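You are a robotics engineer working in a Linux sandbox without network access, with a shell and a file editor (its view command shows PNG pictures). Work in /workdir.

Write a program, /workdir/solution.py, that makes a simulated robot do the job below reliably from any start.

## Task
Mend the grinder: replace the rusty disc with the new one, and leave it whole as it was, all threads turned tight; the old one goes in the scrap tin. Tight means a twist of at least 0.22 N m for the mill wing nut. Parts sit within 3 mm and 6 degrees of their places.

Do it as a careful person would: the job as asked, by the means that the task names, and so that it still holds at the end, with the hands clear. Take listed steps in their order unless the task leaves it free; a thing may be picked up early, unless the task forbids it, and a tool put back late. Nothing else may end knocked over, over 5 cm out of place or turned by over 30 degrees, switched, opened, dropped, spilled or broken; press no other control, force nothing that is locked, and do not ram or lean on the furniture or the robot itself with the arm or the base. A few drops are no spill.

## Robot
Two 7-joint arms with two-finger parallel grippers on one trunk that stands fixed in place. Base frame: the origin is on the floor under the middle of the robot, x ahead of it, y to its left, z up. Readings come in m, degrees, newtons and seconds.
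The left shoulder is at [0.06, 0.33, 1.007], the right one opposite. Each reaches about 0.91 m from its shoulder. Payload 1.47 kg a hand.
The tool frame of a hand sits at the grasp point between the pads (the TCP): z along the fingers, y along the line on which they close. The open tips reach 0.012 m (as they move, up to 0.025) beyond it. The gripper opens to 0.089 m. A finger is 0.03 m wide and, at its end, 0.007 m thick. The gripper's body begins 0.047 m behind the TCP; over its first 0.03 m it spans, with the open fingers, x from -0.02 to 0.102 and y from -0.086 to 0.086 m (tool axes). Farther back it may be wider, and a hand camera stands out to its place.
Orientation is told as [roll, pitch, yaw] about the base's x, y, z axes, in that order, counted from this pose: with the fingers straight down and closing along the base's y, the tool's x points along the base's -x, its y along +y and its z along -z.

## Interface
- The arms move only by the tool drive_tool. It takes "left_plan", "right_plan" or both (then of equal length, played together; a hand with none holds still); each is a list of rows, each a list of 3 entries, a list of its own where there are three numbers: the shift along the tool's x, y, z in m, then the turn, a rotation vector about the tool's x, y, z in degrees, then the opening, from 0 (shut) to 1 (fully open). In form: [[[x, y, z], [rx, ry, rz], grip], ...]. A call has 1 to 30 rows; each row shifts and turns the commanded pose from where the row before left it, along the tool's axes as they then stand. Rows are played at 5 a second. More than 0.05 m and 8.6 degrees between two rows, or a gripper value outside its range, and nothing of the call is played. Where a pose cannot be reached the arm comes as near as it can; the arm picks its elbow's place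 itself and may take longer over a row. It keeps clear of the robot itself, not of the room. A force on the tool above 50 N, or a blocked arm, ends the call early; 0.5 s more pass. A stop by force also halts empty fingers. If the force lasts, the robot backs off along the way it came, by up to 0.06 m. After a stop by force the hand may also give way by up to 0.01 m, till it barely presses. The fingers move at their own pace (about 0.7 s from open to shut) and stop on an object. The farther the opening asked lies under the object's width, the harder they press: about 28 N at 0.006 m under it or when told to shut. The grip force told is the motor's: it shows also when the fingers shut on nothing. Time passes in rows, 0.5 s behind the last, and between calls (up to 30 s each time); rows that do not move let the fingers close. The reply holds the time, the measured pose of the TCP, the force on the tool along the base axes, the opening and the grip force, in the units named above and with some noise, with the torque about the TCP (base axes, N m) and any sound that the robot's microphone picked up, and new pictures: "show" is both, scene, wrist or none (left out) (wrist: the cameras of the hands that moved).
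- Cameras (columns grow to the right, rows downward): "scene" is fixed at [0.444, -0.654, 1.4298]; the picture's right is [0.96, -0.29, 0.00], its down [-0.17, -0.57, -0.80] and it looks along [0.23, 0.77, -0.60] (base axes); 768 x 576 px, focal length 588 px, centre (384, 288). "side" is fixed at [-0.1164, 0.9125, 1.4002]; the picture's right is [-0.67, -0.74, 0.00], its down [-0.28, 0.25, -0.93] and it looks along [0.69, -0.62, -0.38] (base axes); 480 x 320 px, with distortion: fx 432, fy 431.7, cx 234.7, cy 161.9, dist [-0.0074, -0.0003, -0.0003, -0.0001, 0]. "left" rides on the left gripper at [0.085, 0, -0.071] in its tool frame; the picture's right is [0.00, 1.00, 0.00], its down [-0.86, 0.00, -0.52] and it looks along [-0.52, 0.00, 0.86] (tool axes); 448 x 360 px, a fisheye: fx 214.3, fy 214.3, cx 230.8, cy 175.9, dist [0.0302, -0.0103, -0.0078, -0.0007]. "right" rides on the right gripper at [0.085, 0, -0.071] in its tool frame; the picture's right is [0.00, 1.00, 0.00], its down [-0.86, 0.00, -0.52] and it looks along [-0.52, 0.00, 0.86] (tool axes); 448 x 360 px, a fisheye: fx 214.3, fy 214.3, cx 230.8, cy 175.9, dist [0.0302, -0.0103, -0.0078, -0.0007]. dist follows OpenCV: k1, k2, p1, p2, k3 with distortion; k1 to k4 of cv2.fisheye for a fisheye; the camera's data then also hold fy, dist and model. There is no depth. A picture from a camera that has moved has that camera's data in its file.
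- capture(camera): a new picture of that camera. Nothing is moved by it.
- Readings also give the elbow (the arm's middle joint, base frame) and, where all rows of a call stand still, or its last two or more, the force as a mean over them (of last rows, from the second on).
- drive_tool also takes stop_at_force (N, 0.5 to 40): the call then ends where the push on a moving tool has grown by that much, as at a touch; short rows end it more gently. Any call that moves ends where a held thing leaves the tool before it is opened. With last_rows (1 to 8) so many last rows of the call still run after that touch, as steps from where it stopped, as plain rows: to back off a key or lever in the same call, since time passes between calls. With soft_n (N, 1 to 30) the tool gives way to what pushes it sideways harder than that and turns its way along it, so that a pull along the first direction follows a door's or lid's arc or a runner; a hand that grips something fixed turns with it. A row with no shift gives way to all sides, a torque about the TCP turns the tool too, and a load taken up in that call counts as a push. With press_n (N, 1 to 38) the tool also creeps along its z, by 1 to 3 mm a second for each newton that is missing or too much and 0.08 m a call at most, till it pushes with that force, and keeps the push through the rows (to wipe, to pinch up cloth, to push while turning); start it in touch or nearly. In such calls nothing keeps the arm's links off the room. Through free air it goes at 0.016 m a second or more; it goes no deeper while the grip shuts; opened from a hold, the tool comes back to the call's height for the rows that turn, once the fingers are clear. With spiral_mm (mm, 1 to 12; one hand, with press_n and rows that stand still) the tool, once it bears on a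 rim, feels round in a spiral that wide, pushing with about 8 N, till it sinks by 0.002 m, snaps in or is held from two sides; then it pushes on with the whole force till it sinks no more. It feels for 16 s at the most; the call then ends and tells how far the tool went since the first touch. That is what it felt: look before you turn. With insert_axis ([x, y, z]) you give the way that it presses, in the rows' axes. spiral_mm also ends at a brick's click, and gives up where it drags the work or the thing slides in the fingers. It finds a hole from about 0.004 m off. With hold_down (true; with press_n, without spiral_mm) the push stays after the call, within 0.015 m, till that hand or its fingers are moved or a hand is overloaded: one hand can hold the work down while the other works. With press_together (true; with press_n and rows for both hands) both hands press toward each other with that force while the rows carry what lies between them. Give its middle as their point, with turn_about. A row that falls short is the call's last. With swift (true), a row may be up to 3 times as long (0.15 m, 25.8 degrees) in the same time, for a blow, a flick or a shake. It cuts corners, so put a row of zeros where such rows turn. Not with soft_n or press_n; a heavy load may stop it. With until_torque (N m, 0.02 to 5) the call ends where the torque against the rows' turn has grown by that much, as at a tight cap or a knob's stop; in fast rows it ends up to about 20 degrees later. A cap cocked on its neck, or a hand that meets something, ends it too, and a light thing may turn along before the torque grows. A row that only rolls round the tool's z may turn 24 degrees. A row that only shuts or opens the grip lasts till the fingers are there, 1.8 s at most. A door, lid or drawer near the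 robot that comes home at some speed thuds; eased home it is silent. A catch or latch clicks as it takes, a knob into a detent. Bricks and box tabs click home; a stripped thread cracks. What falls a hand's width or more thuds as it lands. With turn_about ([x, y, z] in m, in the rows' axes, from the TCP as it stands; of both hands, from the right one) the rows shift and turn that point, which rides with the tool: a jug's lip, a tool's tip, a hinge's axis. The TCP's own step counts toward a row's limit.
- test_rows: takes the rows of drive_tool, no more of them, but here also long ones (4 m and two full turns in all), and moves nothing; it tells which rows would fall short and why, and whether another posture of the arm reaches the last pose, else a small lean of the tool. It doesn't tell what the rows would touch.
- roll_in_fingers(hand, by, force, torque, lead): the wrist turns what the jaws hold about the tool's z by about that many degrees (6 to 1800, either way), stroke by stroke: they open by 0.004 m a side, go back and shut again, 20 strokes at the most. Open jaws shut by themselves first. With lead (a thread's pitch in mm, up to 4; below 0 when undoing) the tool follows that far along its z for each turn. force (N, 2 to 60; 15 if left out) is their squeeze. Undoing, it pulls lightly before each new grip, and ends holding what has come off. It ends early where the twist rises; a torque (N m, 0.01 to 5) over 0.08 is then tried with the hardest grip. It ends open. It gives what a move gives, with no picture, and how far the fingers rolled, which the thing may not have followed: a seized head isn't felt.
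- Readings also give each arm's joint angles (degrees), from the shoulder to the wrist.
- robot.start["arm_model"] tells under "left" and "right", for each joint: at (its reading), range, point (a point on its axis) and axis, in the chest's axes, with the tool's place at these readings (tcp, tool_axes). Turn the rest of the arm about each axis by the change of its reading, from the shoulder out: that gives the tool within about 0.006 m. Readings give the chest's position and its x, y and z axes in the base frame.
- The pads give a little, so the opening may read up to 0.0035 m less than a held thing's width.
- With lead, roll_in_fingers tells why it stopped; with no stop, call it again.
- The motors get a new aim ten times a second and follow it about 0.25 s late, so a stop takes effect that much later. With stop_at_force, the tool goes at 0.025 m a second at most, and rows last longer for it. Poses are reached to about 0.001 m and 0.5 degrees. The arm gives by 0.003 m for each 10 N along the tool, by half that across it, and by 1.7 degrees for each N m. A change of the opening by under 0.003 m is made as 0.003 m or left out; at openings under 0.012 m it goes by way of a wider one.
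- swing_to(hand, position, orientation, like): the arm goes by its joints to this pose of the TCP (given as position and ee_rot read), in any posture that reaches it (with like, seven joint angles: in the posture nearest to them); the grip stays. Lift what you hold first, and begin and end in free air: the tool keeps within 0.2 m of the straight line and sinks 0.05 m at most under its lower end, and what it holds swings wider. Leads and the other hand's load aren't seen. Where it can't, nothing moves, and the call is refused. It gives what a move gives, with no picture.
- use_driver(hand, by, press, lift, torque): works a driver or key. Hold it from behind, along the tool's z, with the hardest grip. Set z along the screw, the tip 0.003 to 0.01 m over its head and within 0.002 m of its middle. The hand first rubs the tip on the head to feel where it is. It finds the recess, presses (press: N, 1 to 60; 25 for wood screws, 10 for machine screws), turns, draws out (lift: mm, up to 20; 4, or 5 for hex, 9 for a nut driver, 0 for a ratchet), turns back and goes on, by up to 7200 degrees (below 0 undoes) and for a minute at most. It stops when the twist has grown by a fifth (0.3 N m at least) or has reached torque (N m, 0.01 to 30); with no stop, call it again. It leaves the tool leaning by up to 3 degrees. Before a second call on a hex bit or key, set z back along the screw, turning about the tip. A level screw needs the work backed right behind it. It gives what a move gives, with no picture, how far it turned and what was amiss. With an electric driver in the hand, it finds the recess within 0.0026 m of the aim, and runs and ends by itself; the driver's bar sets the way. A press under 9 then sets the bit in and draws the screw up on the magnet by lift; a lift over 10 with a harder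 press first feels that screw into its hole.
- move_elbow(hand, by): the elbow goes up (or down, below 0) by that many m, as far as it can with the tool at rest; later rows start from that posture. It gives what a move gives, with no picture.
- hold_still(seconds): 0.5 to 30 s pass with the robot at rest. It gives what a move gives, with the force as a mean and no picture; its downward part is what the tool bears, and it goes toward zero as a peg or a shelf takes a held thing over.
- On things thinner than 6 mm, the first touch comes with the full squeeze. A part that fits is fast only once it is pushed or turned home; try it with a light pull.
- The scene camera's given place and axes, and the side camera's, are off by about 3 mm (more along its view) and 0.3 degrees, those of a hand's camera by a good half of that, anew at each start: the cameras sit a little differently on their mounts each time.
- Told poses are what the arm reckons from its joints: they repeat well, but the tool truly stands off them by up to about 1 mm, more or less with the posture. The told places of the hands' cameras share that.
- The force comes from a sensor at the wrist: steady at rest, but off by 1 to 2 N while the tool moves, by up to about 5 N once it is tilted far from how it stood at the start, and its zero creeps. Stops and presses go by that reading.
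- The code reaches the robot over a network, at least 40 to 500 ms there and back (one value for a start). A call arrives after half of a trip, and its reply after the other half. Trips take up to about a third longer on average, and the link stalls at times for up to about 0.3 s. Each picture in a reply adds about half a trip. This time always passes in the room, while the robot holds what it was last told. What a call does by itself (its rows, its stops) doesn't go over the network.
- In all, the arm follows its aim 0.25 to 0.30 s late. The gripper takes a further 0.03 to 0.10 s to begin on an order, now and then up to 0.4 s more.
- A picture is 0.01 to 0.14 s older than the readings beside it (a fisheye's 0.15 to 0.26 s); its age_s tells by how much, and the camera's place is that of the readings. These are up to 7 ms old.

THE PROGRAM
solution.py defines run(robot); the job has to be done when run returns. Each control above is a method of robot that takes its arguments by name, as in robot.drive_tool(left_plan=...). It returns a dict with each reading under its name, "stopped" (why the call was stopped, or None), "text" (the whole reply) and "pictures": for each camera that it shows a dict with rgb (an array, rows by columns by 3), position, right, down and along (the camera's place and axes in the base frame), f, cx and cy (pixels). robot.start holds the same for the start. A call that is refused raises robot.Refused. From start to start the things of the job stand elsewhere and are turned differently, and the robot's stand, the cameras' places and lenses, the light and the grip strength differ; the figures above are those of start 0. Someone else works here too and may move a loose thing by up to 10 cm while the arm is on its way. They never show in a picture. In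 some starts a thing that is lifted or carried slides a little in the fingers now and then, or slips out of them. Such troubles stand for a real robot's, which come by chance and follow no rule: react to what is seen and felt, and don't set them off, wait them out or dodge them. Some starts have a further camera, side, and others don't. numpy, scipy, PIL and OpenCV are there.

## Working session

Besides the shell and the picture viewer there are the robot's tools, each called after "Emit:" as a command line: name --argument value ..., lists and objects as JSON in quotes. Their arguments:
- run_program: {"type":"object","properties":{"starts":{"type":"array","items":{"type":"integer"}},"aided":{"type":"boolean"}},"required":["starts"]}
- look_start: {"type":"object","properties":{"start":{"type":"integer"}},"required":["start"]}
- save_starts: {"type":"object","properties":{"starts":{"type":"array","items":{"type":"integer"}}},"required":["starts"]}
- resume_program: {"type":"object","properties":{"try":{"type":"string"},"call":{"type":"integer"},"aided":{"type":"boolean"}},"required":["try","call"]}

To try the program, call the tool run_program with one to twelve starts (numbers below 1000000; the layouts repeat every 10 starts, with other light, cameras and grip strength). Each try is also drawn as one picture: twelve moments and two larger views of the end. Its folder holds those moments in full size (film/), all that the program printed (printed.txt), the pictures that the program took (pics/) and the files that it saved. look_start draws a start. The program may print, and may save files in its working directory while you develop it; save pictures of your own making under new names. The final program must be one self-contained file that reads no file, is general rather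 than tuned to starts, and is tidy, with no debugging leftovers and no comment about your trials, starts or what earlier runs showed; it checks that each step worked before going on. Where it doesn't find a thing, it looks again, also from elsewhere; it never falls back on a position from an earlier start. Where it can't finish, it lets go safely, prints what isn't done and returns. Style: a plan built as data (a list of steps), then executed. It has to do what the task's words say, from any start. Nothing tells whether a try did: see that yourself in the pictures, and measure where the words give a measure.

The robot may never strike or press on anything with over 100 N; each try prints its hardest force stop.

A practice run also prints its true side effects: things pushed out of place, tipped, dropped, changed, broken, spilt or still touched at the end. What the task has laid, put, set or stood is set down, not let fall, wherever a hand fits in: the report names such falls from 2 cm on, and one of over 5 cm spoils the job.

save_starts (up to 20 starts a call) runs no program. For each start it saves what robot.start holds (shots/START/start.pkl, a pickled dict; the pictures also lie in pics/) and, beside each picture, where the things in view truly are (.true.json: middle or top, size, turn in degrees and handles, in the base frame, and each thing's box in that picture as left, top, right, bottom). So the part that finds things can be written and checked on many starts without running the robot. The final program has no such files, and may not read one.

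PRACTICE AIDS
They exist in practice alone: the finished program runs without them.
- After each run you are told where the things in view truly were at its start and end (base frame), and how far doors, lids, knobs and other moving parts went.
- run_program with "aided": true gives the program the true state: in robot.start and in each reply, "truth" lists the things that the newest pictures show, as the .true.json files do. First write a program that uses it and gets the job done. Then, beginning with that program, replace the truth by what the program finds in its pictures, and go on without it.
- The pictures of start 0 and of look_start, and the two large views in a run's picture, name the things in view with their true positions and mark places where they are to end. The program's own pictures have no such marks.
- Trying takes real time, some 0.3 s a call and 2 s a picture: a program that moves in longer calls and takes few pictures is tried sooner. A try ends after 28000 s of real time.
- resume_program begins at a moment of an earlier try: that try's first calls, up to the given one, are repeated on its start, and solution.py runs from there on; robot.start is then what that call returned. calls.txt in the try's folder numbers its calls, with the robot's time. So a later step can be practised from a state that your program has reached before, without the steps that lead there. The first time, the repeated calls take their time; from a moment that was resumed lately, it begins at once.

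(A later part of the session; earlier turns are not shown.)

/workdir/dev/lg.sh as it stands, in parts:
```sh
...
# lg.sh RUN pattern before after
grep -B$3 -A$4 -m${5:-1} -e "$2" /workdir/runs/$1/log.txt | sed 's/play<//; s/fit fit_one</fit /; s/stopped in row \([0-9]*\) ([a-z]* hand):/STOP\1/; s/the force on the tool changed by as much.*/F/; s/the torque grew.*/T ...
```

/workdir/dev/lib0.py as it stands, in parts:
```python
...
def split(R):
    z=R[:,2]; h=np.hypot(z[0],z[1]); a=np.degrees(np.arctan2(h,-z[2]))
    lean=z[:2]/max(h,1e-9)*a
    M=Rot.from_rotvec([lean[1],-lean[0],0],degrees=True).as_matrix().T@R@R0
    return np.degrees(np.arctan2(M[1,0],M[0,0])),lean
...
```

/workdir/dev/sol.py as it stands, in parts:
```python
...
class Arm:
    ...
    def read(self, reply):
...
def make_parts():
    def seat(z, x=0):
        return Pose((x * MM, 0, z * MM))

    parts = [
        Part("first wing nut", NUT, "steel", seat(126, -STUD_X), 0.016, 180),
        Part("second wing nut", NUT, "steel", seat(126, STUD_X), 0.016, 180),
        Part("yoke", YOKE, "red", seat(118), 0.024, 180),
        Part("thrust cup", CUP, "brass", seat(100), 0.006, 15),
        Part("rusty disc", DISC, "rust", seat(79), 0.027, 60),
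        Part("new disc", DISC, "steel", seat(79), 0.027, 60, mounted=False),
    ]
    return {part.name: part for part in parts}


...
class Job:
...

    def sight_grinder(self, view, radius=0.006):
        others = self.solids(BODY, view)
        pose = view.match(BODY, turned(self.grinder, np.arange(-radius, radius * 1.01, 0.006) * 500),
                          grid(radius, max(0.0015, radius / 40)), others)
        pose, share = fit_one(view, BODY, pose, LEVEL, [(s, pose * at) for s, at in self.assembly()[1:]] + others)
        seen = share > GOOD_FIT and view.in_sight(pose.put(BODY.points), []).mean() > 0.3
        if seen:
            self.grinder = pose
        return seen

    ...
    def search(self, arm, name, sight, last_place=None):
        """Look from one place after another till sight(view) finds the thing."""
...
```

```bash
cd /workdir/dev; cat > lg3.py <<'E'
# lg3.py RUN pattern nth before after [minshare]
import sys,re
run,pat,n,b,a=sys.argv[1:6];ms=float(sys.argv[6]) if len(sys.argv)>6 else .66
L=open(f'/workdir/runs/{run}/log.txt').read().split('\n')
def keep(x):
    if x.startswith('    fit'): return 'sight_grinder' not in x and (float(re.search(r'share (\S+)',x)[1])>ms or 'fit_one' not in x)
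    return not ('jaws<' in x and 'take' not in x) and not x.startswith(('--- rec','===')) and 'go<let_go' not in x
L=[x for x in L if keep(x)];I=[i for i,x in enumerate(L) if re.search(pat,x)];i=I[int(n)-1];last=None
for x in L[max(0,i-int(b)):i+int(a)+1]:
    x=re.sub(r' moved \[.*?\]|play<|fit_one<|fit_loose<| T-?0.0\d|<find_part|<recover|<pick|<take_off|    fit','',x)
    x=re.sub(r' e\[(\S?\d\.\d ?){3}\]\[(\S?[0-2]\.\d ?){3}\]','',x);x=re.sub(r'stopped in row (\d+) \(\w+ hand\): (.{22}).*',r'STOP\1 \2',x)
    print(x[:175])
E
for s in 120 121 122 123 124 125 126 127 128 129; do echo "== $s"; grep -E "^(DROP)" ../runs/022_start$s/log.txt | sed 's/DROP //; s/wing nut//' | cut -c1-130; done
```

```text
== 120
second  False at [-0 32 86] [('[-122 89 11]', -82.0, 0), ('[101 47 8]', 78.0, 90)]
== 121
thrust cup False at [5 22 86] [('[197 66 8]', -143.0, 180)]
== 122
first  False at [26 -3 126] [('[25 -3 136]', -59.0, 0), ('[65 -1 136]', -134.0, 0)]
== 123
first  False at [47 1 126] [('[39 20 8]', -116.0, 90), ('[66 0 137]', -63.0, 0)]
thrust cup True at [-22 17 86] [('[-69 81 8]', -110.0, 0)]
first  True at [-47 4 126] [('[-46 -0 137]', 161.0, 0), ('[-201 -1 11]', 106.0, 0)]
== 124
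first  False at [-51 4 126] [('[-53 2 136]', 123.0, 0), ('[66 0 136]', -113.0, 0)]
thrust cup True at [-4 25 86] [('[-82 64 7]', 110.0, 180)]
== 125
second  False at [40 1 126] [('[-206 25 10]', -121.0, 0), ('[36 -0 136]', 175.0, 0)]
thrust cup False at [26 -4 86] [('[96 -81 12]', -16.0, 90)]
== 126
first  False at [-25 -5 126] [('[-25 -4 137]', -21.0, 0), ('[65 0 137]', -111.0, 0)]
second  False at [24 -1 126] [('[-112 -97 11]', 4.0, 0), ('[23 -0 137]', -76.0, 0)]
== 127
first  False at [34 -1 126] [('[35 -1 137]', 27.0, 0), ('[66 1 137]', -113.0, 0)]
== 128
second  False at [-20 -27 86] [('[-173 -6 11]', -1.0, 0), ('[-27 -62 8]', 85.0, 90)]
thrust cup False at [33 3 86] [('[33 4 96]', -147.0, 0)]
thrust cup True at [-27 17 86] [('[-29 16 96]', -48.0, 0)]
first  True at [14 -22 86] [('[69 -56 8]', 26.0, 90), ('[-168 -14 11]', -127.0, 0)]
== 129
second  False at [11 -22 86] [('[-261 -6 10]', -10.0, 0), ('[39 -121 7]', 129.0, 90)]
first  True at [-13 -19 86] [('[-16 -23 100]', -24.0, 34), ('[-229 21 10]', 23.0, 0)]
```

```bash
cd /workdir/dev; echo 120; python lg3.py 022_start120 "rusty disc slipped" 1 2 12; grep -h "rusty" ../runs/022_start120/log.txt | head -0; echo 121; python lg3.py 022_start121 "fell short" 1 7 0;  echo 122; python lg3.py 022_start122 "fell short" 1 12 0
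```

```text
120
242 466s l feel<take n9 [634.8 295.8 878.6] y159 F[-0.1 -0.1 -2.3] w27.9 
243 469s l go<travel n22 [622.2 69.5 925.3] y150 e[7.4 153.3 133.3][6.5 0.0 0.0] F[-0.1 -0.5 0.4] w0.0 STOP9 the held thing left th
!!! Setback the rusty disc slipped out of the fingers
246 473s l go<travel n3 [623.1 68.8 925.0] y155 F[-0.4 -0.1 0.4] w17.9 
247 LOOK 25 search
 sight_loose D [628.0 57.3 730.0] y-43.3 t0.0 share 0.89 ERR [0.0 -0.7 0.5] y0.7 t0
248 476s l go<travel n9 [622.8 69.2 925.1] y255 F[-0.4 -0.3 0.8] w17.9 
249 LOOK 26 search
 sight_loose D [627.9 56.7 730.0] y-36.9 t0.0 share 0.95 ERR [-0.1 -1.3 0.5] y7.1 t0
 sight_loose D [625.0 118.2 730.0] y-0.0 t0.0 share 0.78 ERR [0.0 -0.8 -5.5] y-2.0 t8
250 482s l go<travel n20 [625.0 118.6 799.2] y90 F[-0.4 -0.1 0.3] w46.0 
251 LOOK 27 reach_for_old_disc
252 485s l go<travel n11 [624.6 118.1 924.9] y159 F[-0.6 -0.2 0.4] w46.0 
253 LOOK 28 search<reach_for
254 488s l go<travel n9 [624.9 118.8 925.5] y259 F[-0.2 -0.2 0.5] w46.0 
121
184 361s l go<travel n15 [379.8 379.1 1060.6] y174 F[0.4 0.7 -0.6] w18.0 
185 369s r go<travel n30 [807.0 68.1 857.0] y-156 F[0.3 -0.2 -0.2] w44.5 
186 370s r go<travel n5 [808.6 69.2 801.0] y-156 F[0.2 0.0 -0.3] w44.5  right hand out of reach, approached as far as the arm can: row 4 (row 4: the arm is stretched; short
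187 LOOK 15 reach_for<bring_to
 sight_loose C [810.1 71.3 730.3] y103.3 t0.0 share 1.00 ERR [-1.9 -1.7 0.3] y-0.0 t180
188 372s r go<reach_for n2 [808.5 69.1 794.3] y-154 F[0.4 0.1 0.3] w44.5  right hand out of reach, approached as far as the arm can: row 1 (row 1: the arm is stretched; short
189 374s r feel<reach_for n9 [806.9 68.7 778.6] y-153 F[0.1 0.0 0.0] w44.5  right hand out of reach, approached as far as the arm can: row 5 (row 5: the arm is stretched; shor
!!! Setback the right arm fell short of its aim
122
 sight_loose N [709.3 543.6 730.7] y-82.0 t0.0 share 0.73 ERR [27.3 204.6 -125.3] y-23.0 t0
 sight_loose L [702.6 534.4 739.3] y114.0 t90.0 share 0.70 ERR [30.7 199.9 -127.7] y-7.0 t0
 sight_loose L [727.0 532.6 739.3] y-96.6 t90.0 share 0.70 ERR [34.1 194.9 -127.7] y-37.6 t0
 sight_loose L [727.0 531.6 739.3] y-96.9 t90.0 share 0.73 ERR [34.1 193.9 -127.7] y-37.9 t0
 sight_loose L [701.9 545.3 744.3] y100.0 t123.0 share 0.89 ERR [29.0 207.9 -128.7] y-21.0 t0
 sight_loose U [709.0 531.6 752.3] y-121.4 t180.0 share 0.68 ERR [27.0 192.6 -125.7] y-62.4 t0
 sight_loose N [709.3 544.0 730.7] y97.9 t0.0 share 0.72 ERR [27.3 205.0 -125.3] y-23.1 t0
 sight_loose L [702.7 534.3 739.3] y114.8 t90.0 share 0.70 ERR [30.7 199.9 -127.7] y-6.2 t0
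 sight_loose L [727.1 533.4 739.3] y-95.5 t90.0 share 0.71 ERR [34.2 195.5 -127.7] y-36.5 t0
 sight_loose L [727.0 531.7 739.3] y-96.4 t90.0 share 0.73 ERR [34.0 194.0 -127.7] y-37.4 t0
 sight_loose L [701.8 539.4 744.3] y102.0 t123.0 share 0.79 ERR [28.8 202.3 -128.7] y-19.0 t0
158 476s l go<travel n28 [718.9 541.4 928.1] y190 e[-2.2 -7.3 140.6][-0.1 0.4 0.2] F[-0.4 -0.1 -0.5] w54.0  left hand out of reach, approached as far as the arm can: row 19 (r
!!! Setback the left arm fell short of its aim
```

```bash
cd /workdir/dev; ls; wc -l src/*.py src_v5/*.py; cat build.sh; ls /workdir
```

```text
build.sh
cam.py
dims.json
dv.py
dv2.py
e1.py
e2.py
e3.py
e4.py
e5.py
e6.py
e7.py
e8.py
ed.py
f.sh
hooks.py
last.sh
lg.sh
lg2.sh
lg3.py
lib0.py
m.png
m2.png
mont.py
p1.py
p2.py
p3.py
p4.py
res.py
sheet.py
sheet0.png
sheet1.png
sol.py
src
src_v1
src_v2
src_v3
src_v4
src_v5
t1.py
t10.py
t11.py
t12.py
t13.py
t14.py
t15.py
t16.py
t17.py
t18.py
t19.py
t2.py
t20.py
t21.py
t22.py
t23.py
t24.py
t25.py
t26.py
t27.py
t28.py
t3.py
t4.py
t5.py
t6.py
t7.py
t8.py
t9.py
tune.py
v1.py
v2.py
v3.py
v4.py
v5.py
v6.py
vis.py
x_drop.py
x_drop2.py
x_e1.py
x_perch.py
x_res.py
z.png
    80 src/a.py
   176 src/b.py
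   216 src/c.py
   136 src/d.py
   902 src/e.py
    80 src_v5/a.py
   176 src_v5/b.py
   216 src_v5/c.py
   136 src_v5/d.py
   864 src_v5/e.py
  2982 total
#!/bin/bash
# build.sh [extra files...]  (no argument "final": with the dev hooks)
cd /workdir/dev; cat src/a.py src/b.py src/c.py src/d.py src/e.py > sol.py
if [ "$1" = final ]; then cp sol.py ../solution.py; else cat sol.py hooks.py "$@" > ../solution.py; fi
python -m py_compile ../solution.py && wc -l sol.py
__pycache__
dev
pics
runs
shots
solution.py
start0
```

```bash
cd /workdir/dev; cat src/a.py src/b.py
```

```text
"""Mend the corn grinder: swap its rusty disc for the new one and put the old one in the scrap tin.

Things are found by their colour in the hand cameras, then measured by fitting models of their edges.
The job is the list PLAN at the end of this file. Lengths are in m (shapes in mm), angles in degrees.
"""
from contextlib import suppress
from dataclasses import dataclass
from itertools import product
from operator import itemgetter

import cv2
import numpy as np
from scipy.spatial import cKDTree
from scipy.spatial.transform import Rotation

MM = 0.001
UP = np.array([0.0, 0.0, 1.0])


class Setback(Exception):
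    """A step didn't work this time."""


# ---------------------------------------------------------------- geometry

def turn(rotvec):
    return Rotation.from_rotvec(np.asarray(rotvec, float), degrees=True).as_matrix()


def norm(v):
    return np.linalg.norm(v, axis=-1)


def unit(v):
    return v / np.maximum(norm(v), 1e-12)[..., None]


def bearing(v):
    return float(np.degrees(np.arctan2(v[1], v[0])))


def wrap(angle, period=360.0):
    return (angle + period / 2) % period - period / 2


def grid(radius, step):
    """Level offsets that fill a circle."""
    line = step * np.arange(-int(radius / step), int(radius / step) + 1)
    offsets = np.stack(np.meshgrid(line, line, 0.0), -1).reshape(-1, 3)
    return offsets[norm(offsets) <= radius]


class Pose:
    """A rigid placement; a * b puts b into a's frame."""

    def __init__(self, p=(0, 0, 0), R=None, yaw=0.0):
        self.p = np.array(p, float)
        self.R = turn([0, 0, yaw]) if R is None else R

    def __mul__(self, other):
        return Pose(self.put(other.p), self.R @ other.R)

    def inverse(self):
        return Pose(-self.R.T @ self.p, self.R.T)

    def put(self, points):
        return np.asarray(points, float) @ self.R.T + self.p

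    def moved(self, shift=(0, 0, 0), rotvec=(0, 0, 0)):
        return Pose(self.p + shift, turn(rotvec) @ self.R)

    @property
    def yaw(self):
        return bearing(self.R[:, 0])

    @property
    def tilt(self):
        return float(np.degrees(np.arccos(np.clip(self.R[2, 2], -1, 1))))


# ---------------------------------------------------------------- shapes (mm)

def circle(r, z, x=0.0, n=32):
    a = 2 * np.pi * (np.arange(n) + 0.5) / n
    return np.stack([x + r * np.cos(a), r * np.sin(a), np.full(n, float(z))], 1)


def hexagon(flats, z):
    return circle(flats / np.sqrt(3), z, n=6)


def rounded(a, b, r, z):
    corners = circle(r, z, n=16)
    return corners + np.sign(corners) * [a - r, b - r, 0]


def box(x0, x1, y0, y1, z0, z1):
    return [np.array([[x0, y0, z], [x1, y0, z], [x1, y1, z], [x0, y1, z]], float) for z in (z0, z1)]


def along(a, b, spacing):
    n = max(1, round(norm(b - a) / spacing))
    return a + np.outer((np.arange(n) + 0.5) / n, b - a)


class Shape:
    """Convex solids, with points on those of their edges that show well in a picture."""

    def __init__(self, spacing=1.5):
        self.spacing = spacing * MM
        self.solids, self.hulls = [], []
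        self.edges = np.zeros((0, 13))  # point, direction, the normals of its two faces, whether a crease counts
        self.points = np.zeros((0, 3))

    def edge(self, a, b, normal1, normal2, crease):
        points = along(a, b, self.spacing)
        rest = np.tile(np.r_[unit(b - a), normal1, normal2, crease], (len(points), 1))
        self.edges = np.vstack([self.edges, np.hstack([points, rest])])

    def solid(self, low, high, show=""):
        """Add the hull of two outlines. show: t, b, s for the contour of top, bottom, sides; T, S for creases too."""
        low, high = low * MM, high * MM
        low2, high2 = np.roll(low, -1, 0), np.roll(high, -1, 0)
        up = unit(high.mean(0) - low.mean(0))
        sides = unit(np.cross(low2 - low, high - low))
        sides *= np.sign(((low - low.mean(0)) * sides).sum(1))[:, None]
        self.solids.append((np.vstack([sides, up, -up]), np.r_[(sides * low).sum(1), up @ high[0], -up @ low[0]]))
        self.hulls.append(np.vstack([low, high]))
        for i, side in enumerate(sides):
            if "t" in show.lower():
                self.edge(high[i], high2[i], side, up, "T" in show)
            if "b" in show:
                self.edge(low[i], low2[i], side, -up, False)
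            if "s" in show.lower():
                self.edge(low[i], high[i], side, sides[i - 1], "S" in show)
        lines = zip([*low, *high, *low], [*low2, *high2, *high])
        points = np.vstack([self.points, low, high, *(along(a, b, 8 * MM) for a, b in lines)])
        self.points = points[np.unique(np.round(points / (6 * MM)), axis=0, return_index=True)[1]]
        return self

    def hole(self, outline, face=UP):
        """Add the rim of a hole in a face."""
        for a, b in zip(outline * MM, np.roll(outline, -1, 0) * MM):
            self.edge(a, b, face, face, True)
        return self

    def hides(self, points, eye):
        """Which of the points this shape hides from the eye (both in its own frame)."""
        hidden = np.zeros(len(points), bool)
        for normals, offsets in self.solids:
            start = points @ normals.T - offsets + 0.3 * MM
            slope = (eye - points) @ normals.T
            cross = -start / np.where(slope == 0, 1e-12, slope)
            hidden |= np.where(slope < 0, cross, 0).max(1) < np.where(slope >= 0, cross, 1).min(1)
        return hidden

    def bounds(self, pose):
        points = pose.put(np.vstack(self.hulls))
        return points.min(0), points.max(0)

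    def resting(self, R):
        """The pose in which it touches the level 0, turned like this, with its middle over the origin."""
        low, high = self.bounds(Pose(R=R))
        return Pose(-np.r_[(low + high)[:2] / 2, low[2]], R)

    def gap(self, points):
        """About how near the points (in its own frame) come to this shape; below 0 inside it."""
        return min((points @ normals.T - offsets).max(1).min() for normals, offsets in self.solids)


STUD_X = 66
STUD_TOP = 142
KNOB_TOP = 152


def body_shape():
    s = Shape()
    s.solid(circle(27, 0), circle(27, 64))
    s.solid(circle(47.9, 64, n=48), circle(47.9, 67.8, n=48), "T")
    s.solid(circle(44, 70, n=48), circle(44, 79, n=48), "T")
    s.solid(hexagon(12, 79), hexagon(12, 105)).solid(hexagon(12, 105), hexagon(9.8, 106), "T")
    s.solid(*box(-70, 70, -12, 12, 58, 68))
    for x in (-STUD_X, STUD_X):
        s.solid(circle(10.7, 68, x), circle(9, 118, x), "Ts")
        s.solid(circle(4.1, 118, x, 24), circle(4.1, STUD_TOP - 1, x, 24), "s")
        s.solid(circle(4.1, STUD_TOP - 1, x, 24), circle(3.1, STUD_TOP, x, 24), "T")
    hopper = [circle(r, y, n=40)[:, [0, 2, 1]] + [0, 0, 36.8] for r, y in ((22.8, 30), (36.7, 97))]
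    s.solid(*hopper, "ts")
    s.solid(*box(-33.5, 33.5, -82.5, -73.7, 0, 55.8), "T")
    s.solid(*box(-11, 11, -124, -27, 0, 20))
    return s.solid(*box(-10.6, 10.6, -131.6, -119.4, 0, 45.7), "T")


def disc_shape():
    s = Shape()
    s.solid(circle(44, 0, n=48), circle(44, 5.3, n=48), "tb").solid(circle(44, 5.3), circle(17, 9))
    return s.solid(hexagon(28, 9), hexagon(28, 21), "TS").hole(hexagon(12.7, 21))


def cup_shape():
    return Shape(1.0).solid(circle(13, 0), circle(13, 13.5), "tbs").solid(circle(13, 13.5), circle(10.8, 16), "t")


def yoke_shape():
    s = Shape()
    s.solid(*box(-79, 79, -12, 12, 0, 7.2), "tbs").solid(circle(11, 8), circle(10, 18))
    s.solid(circle(8.6, 22), circle(8.6, 32.2), "ts").solid(circle(8.6, 32.2), circle(7.2, 34), "t")
    return s.hole(circle(4.5, 7.2, -STUD_X, 24)).hole(circle(4.5, 7.2, STUD_X, 24))


def nut_shape(hub="Ts", wings="tbs", one_face=False):
    s = Shape(1.0)
    s.solid(circle(8.2, 0), circle(8.6, 11.7), hub).hole(circle(4.2, 11.7, n=24)).hole(circle(4.2, 0, n=24), -UP)
    wing = np.array([[8, 0, 2], [13.1, 0, 4.6], [18.5, 0, 11.8], [18.5, 0, 19.8], [16.2, 0, 21.6], [12, 0, 20.8],
                     [8, 0, 13.1]])
    for side in (-1, 1):
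        s.solid(wing * [side, 1, 1] - [0, 2, 0], wing * [side, 1, 1] + [0, 2, 0], wings)
    if one_face:  # the other one lies down and mirrors the board
        s.edges = s.edges[s.edges[:, 1] > 0]
    return s


def fallen(shape, tilt, roll=0):
    return shape, shape.resting(turn([tilt, 0, 0]) @ turn([0, 0, roll]))


def tip_length(width):
    """How far the finger tips stand beyond the TCP at this opening."""
    return MM * np.interp(width / MM, [0, 17, 35, 45, 55, 70, 89], [24.2, 24.9, 24.4, 23.4, 21.8, 18.3, 12.1])


def corner_dip(lean):
    """How much lower a corner of the finger tips gets when the hand leans about the line on which they close."""
    a = np.radians(abs(lean))
    return MM * (15 * np.sin(a) - 24.9 * (1 - np.cos(a)))


def hand_shape(width, whole=False):
    """The gripper as its camera sees it, or the whole of it with that camera and the wrist."""
    s, half, tip = Shape(), width / MM / 2, tip_length(width) / MM
    for side in (-1, 1):
        for x, inner, outer, back, front in ((16, -0.3, 8.5, -45, 0.5), (18, 4, 15, -45, -16), (20, 2, 38, -95, -36)):
            s.solid(*box(-x, x, side * (half + inner), side * (half + outer), tip + back, tip + front))
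    s.solid(*box(-21, 40, -half - 42, half + 42, -200, -47)).solid(*box(-46, 40, -46, 46, -200, -77))
    return s.solid(*box(40, 102, -40, 40, -200, -47)).solid(*box(-55, 55, -55, 55, -300, -200)) if whole else s


BODY, DISC, CUP, YOKE, NUT = body_shape(), disc_shape(), cup_shape(), yoke_shape(), nut_shape()
TIN = Shape(2.5).solid(rounded(75, 65, 11, 19), rounded(75, 65, 11, 22), "t")  # its rim
LYING_NUT, UPTURNED_NUT = nut_shape("Tb", "T", one_face=True), nut_shape("b")
# The ways in which a part may lie: [(shape to look for, pose)].
RESTS = {NUT: [(NUT, Pose()), *(fallen(LYING_NUT, 90, roll) for roll in range(-18, 19, 9)), fallen(LYING_NUT, 123),
               fallen(UPTURNED_NUT, 180)],
         CUP: [(CUP, Pose()), fallen(CUP, 90)], YOKE: [(YOKE, Pose()), fallen(YOKE, 97)], DISC: [(DISC, Pose())]}
```

```bash
cd /workdir/dev; cat src/c.py src/d.py
```

```text
# ---------------------------------------------------------------- pictures

# log(red / green) and log(green / blue) of each material, counted from the gripper's white housing.
TINTS = {"wood": (0.20, 0.38), "dark wood": (0.29, 0.38), "tiles": (0.33, 0.55), "red": (0.85, 0.12),
         "rust": (0.44, 0.28), "steel": (0.02, 0.04), "brass": (0.25, 0.80), "blue": (-0.22, -0.19)}


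def by_material(tint):
    nearest = norm(tint[:, :, None] - np.array(list(TINTS.values()))).argmin(2)
    return {material: nearest == k for k, material in enumerate(TINTS)}


class View:
    """A picture of a hand camera. mount corrects the camera's told place, in the tool's axes (mm, degrees)."""

    def __init__(self, picture, told, tool, width, mount):
        self.picture, self.told, self.tool, self.mount = picture, told, tool, mount
        self.hand = hand_shape(width)
        rgb = picture["rgb"].astype(np.float32)
        self.size = np.array(rgb.shape[1::-1])
        r, g, b = cv2.split(cv2.GaussianBlur(rgb, (0, 0), 0.6) * np.float32(100 / rgb.mean()))
        self.colour = cv2.merge([(r + g + b) / 6, r - g, g - b])
        tint = -np.diff(np.log(cv2.GaussianBlur(rgb, (0, 0), 1.0) + 6), axis=2)
        middle = self.size[0] // 2
        self.tint = tint - np.median(tint[-22:-4, middle - 35:middle + 35], (0, 1))
        wood = self.tint[by_material(self.tint)["wood"]]  # close over the board, the housing takes on its colour
        self.materials = by_material(self.tint - (np.median(wood, 0) - TINTS["wood"] if len(wood) else 0))

    @property
    def camera(self):
        return self.told.moved(self.tool.R @ self.mount[:3] * MM, self.tool.R @ self.mount[3:])

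    def bend(self, angle):
        return angle * np.polyval([*self.picture["dist"][3::-1], 1], np.minimum(angle, 1.3) ** 2)

    def project(self, points):
        camera, pic = self.camera, self.picture
        d = (points - camera.p) @ camera.R
        radius = self.bend(np.arctan2(norm(d[..., :2]), d[..., 2]))
        return unit(d[..., :2]) * radius[..., None] * (pic["f"], pic["fy"]) + (pic["cx"], pic["cy"])

    def on_level(self, pixels, z):
        """Where the rays of these pixels meet the level z."""
        camera, pic = self.camera, self.picture
        d = (pixels - (pic["cx"], pic["cy"])) / (pic["f"], pic["fy"])
        angles = np.linspace(0, 1.5, 150)
        angle = np.interp(norm(d), self.bend(angles), angles)[:, None]
        rays = np.hstack([unit(d) * np.sin(angle), np.cos(angle)]) @ camera.R.T
        return camera.p + rays * (z - camera.p[2]) / np.minimum(rays[:, 2:], -0.05)

    def inside(self, pixels):
        return ((pixels > 6) & (pixels < self.size - 6)).all(-1) & (norm(pixels - self.size / 2) < self.size[0] / 2)

    @staticmethod
    def sample(image, pixels):
        return cv2.remap(image, pixels.astype(np.float32), None, cv2.INTER_LINEAR, borderMode=cv2.BORDER_REPLICATE)

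    def covered_by(self, solids):
        """Mask of the pixels that the solids [(shape, pose)] cover."""
        mask = np.zeros(self.size[::-1], np.uint8)
        for shape, pose in solids:
            for hull in shape.hulls:
                cv2.fillConvexPoly(mask, cv2.convexHull(self.project(pose.put(hull)).round().astype(np.int32)), 1)
        return mask > 0

    def free_of(self, solids):
        """Mask of the pixels that are well clear of the hand and the solids."""
        mask = self.inside(np.indices(self.size).T) & ~self.covered_by([(self.hand, self.tool), *solids])
        return cv2.erode(mask.astype(np.uint8, order="C"), np.ones((5, 5), np.uint8)) > 0

    def tinted(self, shape, pose, material):
        """The shares of the pixels that have this material's tint, on a shape and in a ring round it."""
        mask = self.covered_by([(shape, pose)]).astype(np.uint8)
        inner, outer = (cv2.dilate(mask, np.ones((k, k), np.uint8)) for k in (5, 13))
        return [(self.materials[material] & area).sum() / max(area.sum(), 1) for area in (mask > 0, outer > inner)]

    def patches(self, material, z, others=(), thin=3, bridge=3):
        """Patches of a material's tint, taken to lie at the level z: [(pose, length, width)], largest first.

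        Streaks under thin pixels wide are dropped, and gaps of up to bridge pixels are closed.
        """
        mask = (self.materials[material] & self.free_of(others)).astype(np.uint8)
        mask = cv2.morphologyEx(mask, cv2.MORPH_OPEN, np.ones((thin, thin), np.uint8))
        mask = cv2.morphologyEx(mask, cv2.MORPH_CLOSE, np.ones((bridge, bridge), np.uint8))
        found = []
        outlines = cv2.findContours(mask, cv2.RETR_EXTERNAL, cv2.CHAIN_APPROX_NONE)[0]
        for outline in sorted(outlines, key=cv2.contourArea, reverse=True):
            if cv2.contourArea(outline) >= 12:
                centre, (a, b), yaw = cv2.minAreaRect(self.on_level(outline[:, 0], z)[:, :2].astype(np.float32))
                found.append((Pose((*centre, z), yaw=yaw if a > b else yaw + 90), max(a, b), min(a, b)))
        return found

    def in_sight(self, points, solids):
        """Which of the points are in the picture, and behind neither the hand nor these solids."""
        seen, eye = self.inside(self.project(points)), self.camera.p
        for shape, pose in ((self.hand, self.tool), *solids):
            back = pose.inverse()
            seen[seen] = ~shape.hides(back.put(points[seen]), back.put(eye))
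        return seen

    def edges(self, shape, pose, others=()):
        """The shape's edge points that show here: their indices, and their normals in the picture."""
        e = shape.edges
        sight = pose.inverse().put(self.camera.p) - e[:, :3]
        front1, front2 = (sight * e[:, 6:9]).sum(1) > 0, (sight * e[:, 9:12]).sum(1) > 0
        index = np.flatnonzero((front1 != front2) | (front1 & (e[:, 12] > 0)))
        points = pose.put(e[index, :3])
        tangent = self.project(points + MM * e[index, 3:6] @ pose.R.T) - self.project(points)
        seen = self.in_sight(points, [(shape, pose), *others]) & (norm(tangent) > 0.12)
        return index[seen], unit(tangent[seen, ::-1] * (1, -1))

    def nearest_edge(self, pixels, normals, reach):
        """The best colour edge within reach (pixels) along each normal: its place and its strength."""
        steps = np.arange(-reach - 1.5, reach + 1.51, 0.5)
        across = pixels[:, None] + steps[:, None] * normals[:, None]
        tangent = (normals[:, ::-1] * (1, -1))[:, None]
        profile = sum(self.sample(self.colour, across + k * tangent) for k in (-1, 0, 1)) / 3
        slope = norm(profile[:, 4:] - profile[:, :-4])
        left, mid, right, steps = slope[:, :-2], slope[:, 1:-1], slope[:, 2:], steps[3:-3]
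        worth = np.where((mid >= left) & (mid > right), mid * np.exp(-(steps / reach) ** 2), 0)
        best = (np.arange(len(pixels)), worth.argmax(1))
        peak = np.maximum(2 * mid[best] - left[best] - right[best], 1e-6)
        offset = steps[best[1]] + np.clip(0.25 * (right[best] - left[best]) / peak, -0.25, 0.25)
        return pixels + offset[:, None] * normals, np.where(worth[best] > 0, mid[best], 0)

    def match(self, shape, poses, shifts, others=()):
        """Of all these poses with all these shifts, the one whose edges show best."""
        best, best_score = poses[0], 0.0
        for pose in poses:
            index, normals = self.edges(shape, pose, others)
            if len(index) >= 10:
                stride = 1 + len(index) // 160
                index, normals = index[::stride], normals[::stride]
                pixels = self.project(pose.put(shape.edges[index, :3]) + shifts[:, None])
                slope = norm(self.sample(self.colour, pixels + normals) - self.sample(self.colour, pixels - normals))
                scores = (slope / (slope + 12)).sum(1) / (len(index) + 8)
                if scores.max() > best_score:
                    best, best_score = pose.moved(shifts[scores.argmax()]), scores.max()
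        return best


# How far a fit may move a pose or the camera's mount: x, y, z in mm, then the turns about them; 0 holds it.
LEVEL = (20, 20, 0, 0, 0, 20)
NEAR_LEVEL = (20, 20, 2, 0, 0, 20)
ANY_HEIGHT = (20, 20, 20, 0, 0, 20)
RIGID = (0, 0, 0, 0, 0, 0)
MOUNT_PLAY = (2, 2, 0, 0.2, 0.2, 0.2)


def fit(views, shapes, pose, play=LEVEL, others=(), reaches=(4, 3, 2, 2), mount_play=RIGID, axes=np.eye(3)):
    """Move a pose till the edges of the shapes [(shape, place in that pose)] lie on those in the views.

    Gives the pose and the share of its edge points that were met. The camera's mount is corrected in place.
    """
    spread = np.array([*play, *mount_play], float)
    free = np.flatnonzero(spread)
    mount, first_mount = views[0].mount, views[0].mount.copy()
    x, share = np.zeros(12), 0.0

    def place(x):
        mount[:] = first_mount + x[6:]
        return pose.moved(axes @ x[:3] * MM, axes @ x[3:6])

    def misfit(x):
        now = place(x)
        return np.concatenate([((v.project(now.put(p)) - goal) * n).sum(1) for v, p, n, goal, _ in found])

    for reach in reaches:
        now, found = place(x), []
        solids = [(shape, now * at) for shape, at in shapes]
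        for view in views:
            for k, (shape, at) in enumerate(shapes):
                index, normals = view.edges(*solids[k], [*solids[:k], *solids[k + 1:], *others])
                if len(index):
                    points = at.put(shape.edges[index, :3])
                    goal, strength = view.nearest_edge(view.project(now.put(points)), normals, reach)
                    found.append((view, points, normals, goal, strength))
        if sum(len(f[1]) for f in found) < 15:
            return place(0 * x), 0.0
        strength = np.concatenate([f[4] for f in found])
        trust = 0.3 * strength ** 2 / (strength ** 2 + 10 ** 2)
        error = misfit(x)
        slopes = np.stack([(misfit(x + 0.05 * np.eye(12)[i]) - error) / 0.05 for i in free], 1)
        step = np.zeros(len(free))
        for _ in range(8):
            weight = trust / (1 + ((error + slopes @ step) / (0.3 * reach)) ** 2) ** 2
            normal = slopes.T @ (weight[:, None] * slopes) + np.diag(spread[free] ** -2.0)
            step = -np.linalg.solve(normal, slopes.T @ (weight * error) + x[free] / spread[free] ** 2)
        x[free] += step
        share = float(np.mean((np.abs(error + slopes @ step) < 1) & (strength > 5)))
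    return place(x), share


def fit_one(view, shape, pose, play=LEVEL, others=(), **options):
    return fit([view], [(shape, Pose())], pose, play, others, **options)


def turned(pose, angles):
    return [pose.moved(rotvec=(0, 0, angle)) for angle in angles]


def board_outline(view, grinder, others):
    """The outline of the pale board that the grinder stands on."""
    pixels = np.indices(view.size).T
    distance = norm(view.on_level(pixels.reshape(-1, 2), grinder.p[2]) - grinder.p).reshape(pixels.shape[:2])
    red, yellow = cv2.split(cv2.GaussianBlur(view.tint, (0, 0), 1.5))
    wood = view.free_of(others) & (yellow > 0.2) & (yellow < 0.55) & (distance < 0.7)
    hue, around = red / np.maximum(yellow, 0.2), wood & (distance < 0.14)
    pale = (wood & (hue < np.median(hue[around]) + 0.1)).astype(np.uint8)
    count, labels = cv2.connectedComponents(cv2.morphologyEx(pale, cv2.MORPH_OPEN, np.ones((9, 9), np.uint8)))
    touching = np.flatnonzero(np.bincount(labels[around], minlength=count)[1:] > 0.01 * around.sum()) + 1
    if not len(touching):
        return None
    return cv2.convexHull(view.on_level(pixels[np.isin(labels, touching)], grinder.p[2])[:, :2].astype(np.float32))


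# ---------------------------------------------------------------- arms

# A stance is [x, y, z, yaw, lean x, lean y] of a tool. Its yaw runs on past 180; the lean is where the fingers point.
FINGERS_DOWN = np.diag([-1.0, 1.0, -1.0])
FULL_OPENING = 0.089


def stance(p, yaw, lean=(0, 0)):
    return np.array([*p, yaw, *lean], float)


def raised(s, height, yaw=0.0):
    return s + [0, 0, height, yaw, 0, 0]


def pose_of(s):
    return Pose(s[:3], turn([s[5], -s[4], 0]) @ turn([0, 0, s[3]]) @ FINGERS_DOWN)


def stance_of(pose, near_yaw):
    fingers = pose.R[:, 2]
    lean = unit(fingers[:2]) * np.degrees(np.arctan2(norm(fingers[:2]), -fingers[2]))
    yaw = bearing((turn([-lean[1], lean[0], 0]) @ pose.R @ FINGERS_DOWN)[:, 0])
    return stance(pose.p, near_yaw + wrap(yaw - near_yaw), lean)


def camera_of(picture):
    return Pose(picture["position"], np.stack([picture[k] for k in ("right", "down", "along")], 1))


class Arm:
    """One arm with its gripper and camera. Rows count from the commanded stance, so that is kept as aim."""

    def __init__(self, robot, hand):
        self.robot, self.hand = robot, hand
        self.side = 1 if hand == "left" else -1
        self.shoulder = np.array(robot.start["chest position"]) + (0.06, 0.33 * self.side, 0)
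        self.read(robot.start)
        self.aim, self.opening = self.now.copy(), self.width
        self.tool_in_camera = camera_of(robot.start["pictures"][hand]).inverse() * self.tool
        self.mount = np.zeros(6)
        self.load, self.held = None, None  # the part in the jaws, and its pose in the tool's frame

    def read(self, reply):
        def reading(name):
            return np.array(reply[f"{self.hand}_{name}"], float)

        rotation = Rotation.from_euler("xyz", reading("ee_rot"), degrees=True).as_matrix()
        self.tool = Pose(reading("position"), rotation @ FINGERS_DOWN)
        self.width, self.force, self.twist = float(reading("width")), reading("wrist_force"), reading("wrist_torque")[2]
        roll = self.side * reading("joint angles")[6]
        self.now = stance_of(self.tool, 180 * self.side + roll)
        self.yaw_range = self.now[3] - roll + np.array([-168, 168])

    def look(self):
        picture = self.robot.capture(camera=self.hand)["pictures"][self.hand]
        told = camera_of(picture)
        return View(picture, told, told * self.tool_in_camera, self.width, self.mount)

    def outward(self, p):
        return unit(p[:2] - self.shoulder[:2])

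    def easy_yaw(self, p):
        """The yaw at this place that leaves the wrist about in the middle of its range."""
        return 180 * self.side + bearing(self.outward(p))

    def spare_reach(self, s):
        """How much farther out the tool could go, with a margin."""
        wrist = s[:3] - 0.247 * pose_of(s).R[:, 2] - self.shoulder
        return np.sqrt(max(0.6488 ** 2 - wrist[2] ** 2, 0)) + 0.068 - norm(wrist[:2])

    def leaned(self, s, direction=None):
        """The stance, leaned outward (or that way) just enough to be in reach."""
        step = np.r_[0, 0, 0, 0, self.outward(s) if direction is None else direction]
        return next((s + k * step for k in range(60) if self.spare_reach(s + k * step) >= 0), s + 60 * step)

    def drawn_in(self, s):
        """The stance, moved toward the shoulder just enough to be in reach."""
        return s + np.r_[min(self.spare_reach(s), 0) * self.outward(s), 0, 0, 0, 0]

    def play(self, way, **options):
        """Drive through these stances, one to a row. Tells whether the move was stopped."""
        for first in range(0, len(way), 30):
            rows, last = [], pose_of(self.aim)
            for self.aim in way[first:first + 30]:
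                step, last = last.inverse() * pose_of(self.aim), pose_of(self.aim)
                rows.append([step.p.tolist(), Rotation.from_matrix(step.R).as_rotvec(degrees=True).tolist(),
                             min(self.opening / FULL_OPENING, 1.0)])
            reply = self.robot.drive_tool(**{self.hand + "_plan": rows}, **options)
            self.read(reply)
            stopped = bool(reply["stopped"])
            miss = self.now - self.aim
            short = norm(miss[:3]) > (10 + norm(self.force)) * MM or norm(miss[3:]) > 5  # the arm gives under a load
            if stopped or short or "press_n" in options:
                self.aim = self.now.copy()
            if self.load and self.width < 0.01:
                part, self.load = self.load, None
                part.pose, part.lost = self.tool * self.held, True
                raise Setback(f"the {part.name} slipped out of the fingers")
            if stopped:
                return True
            if short and "press_n" not in options:
                raise Setback(f"the {self.hand} arm fell short of its aim")
        return False

    def line(self, goal, start=None, step=0.035, angle=8.0):
        start = self.aim if start is None else start
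        change = goal - start
        count = int(np.ceil(max(norm(change[:3]) / step, norm(change[3:]) / angle, 1e-9)))
        return [start + change * (k + 1) / count for k in range(count)]

    def go(self, *goals):
        """Move through free air by way of these stances: long turns on the spot, and slower on the way down."""
        way = [self.aim]
        for goal in goals:
            if abs(goal[3] - way[-1][3]) > 60:
                way += self.line(raised(way[-1], 0, goal[3] - way[-1][3]), way[-1], angle=22.5)
            way += self.line(goal, way[-1], step=0.018 if way[-1][2] - goal[2] > norm((goal - way[-1])[:2]) else 0.035)
        if self.play(way[1:] + way[-1:]):
            raise Setback(f"the {self.hand} arm met something on its way")
        miss = self.now - self.aim  # a small one is mostly chance, a large one is not
        self.aim = self.aim + miss * (1.0 if norm(miss[:3]) > 2.5 * MM else 0.4)

    def feel(self, goal, force, step=0.004):
        """Move slowly toward a stance; tells whether a touch ended the move."""
        return self.play(self.line(goal, step=step), stop_at_force=force)

    def jaws(self, opening):
        self.opening = opening
        self.play([self.aim])

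    def twist_at_rest(self):
        self.play([self.aim] * 2)
        return self.twist
```

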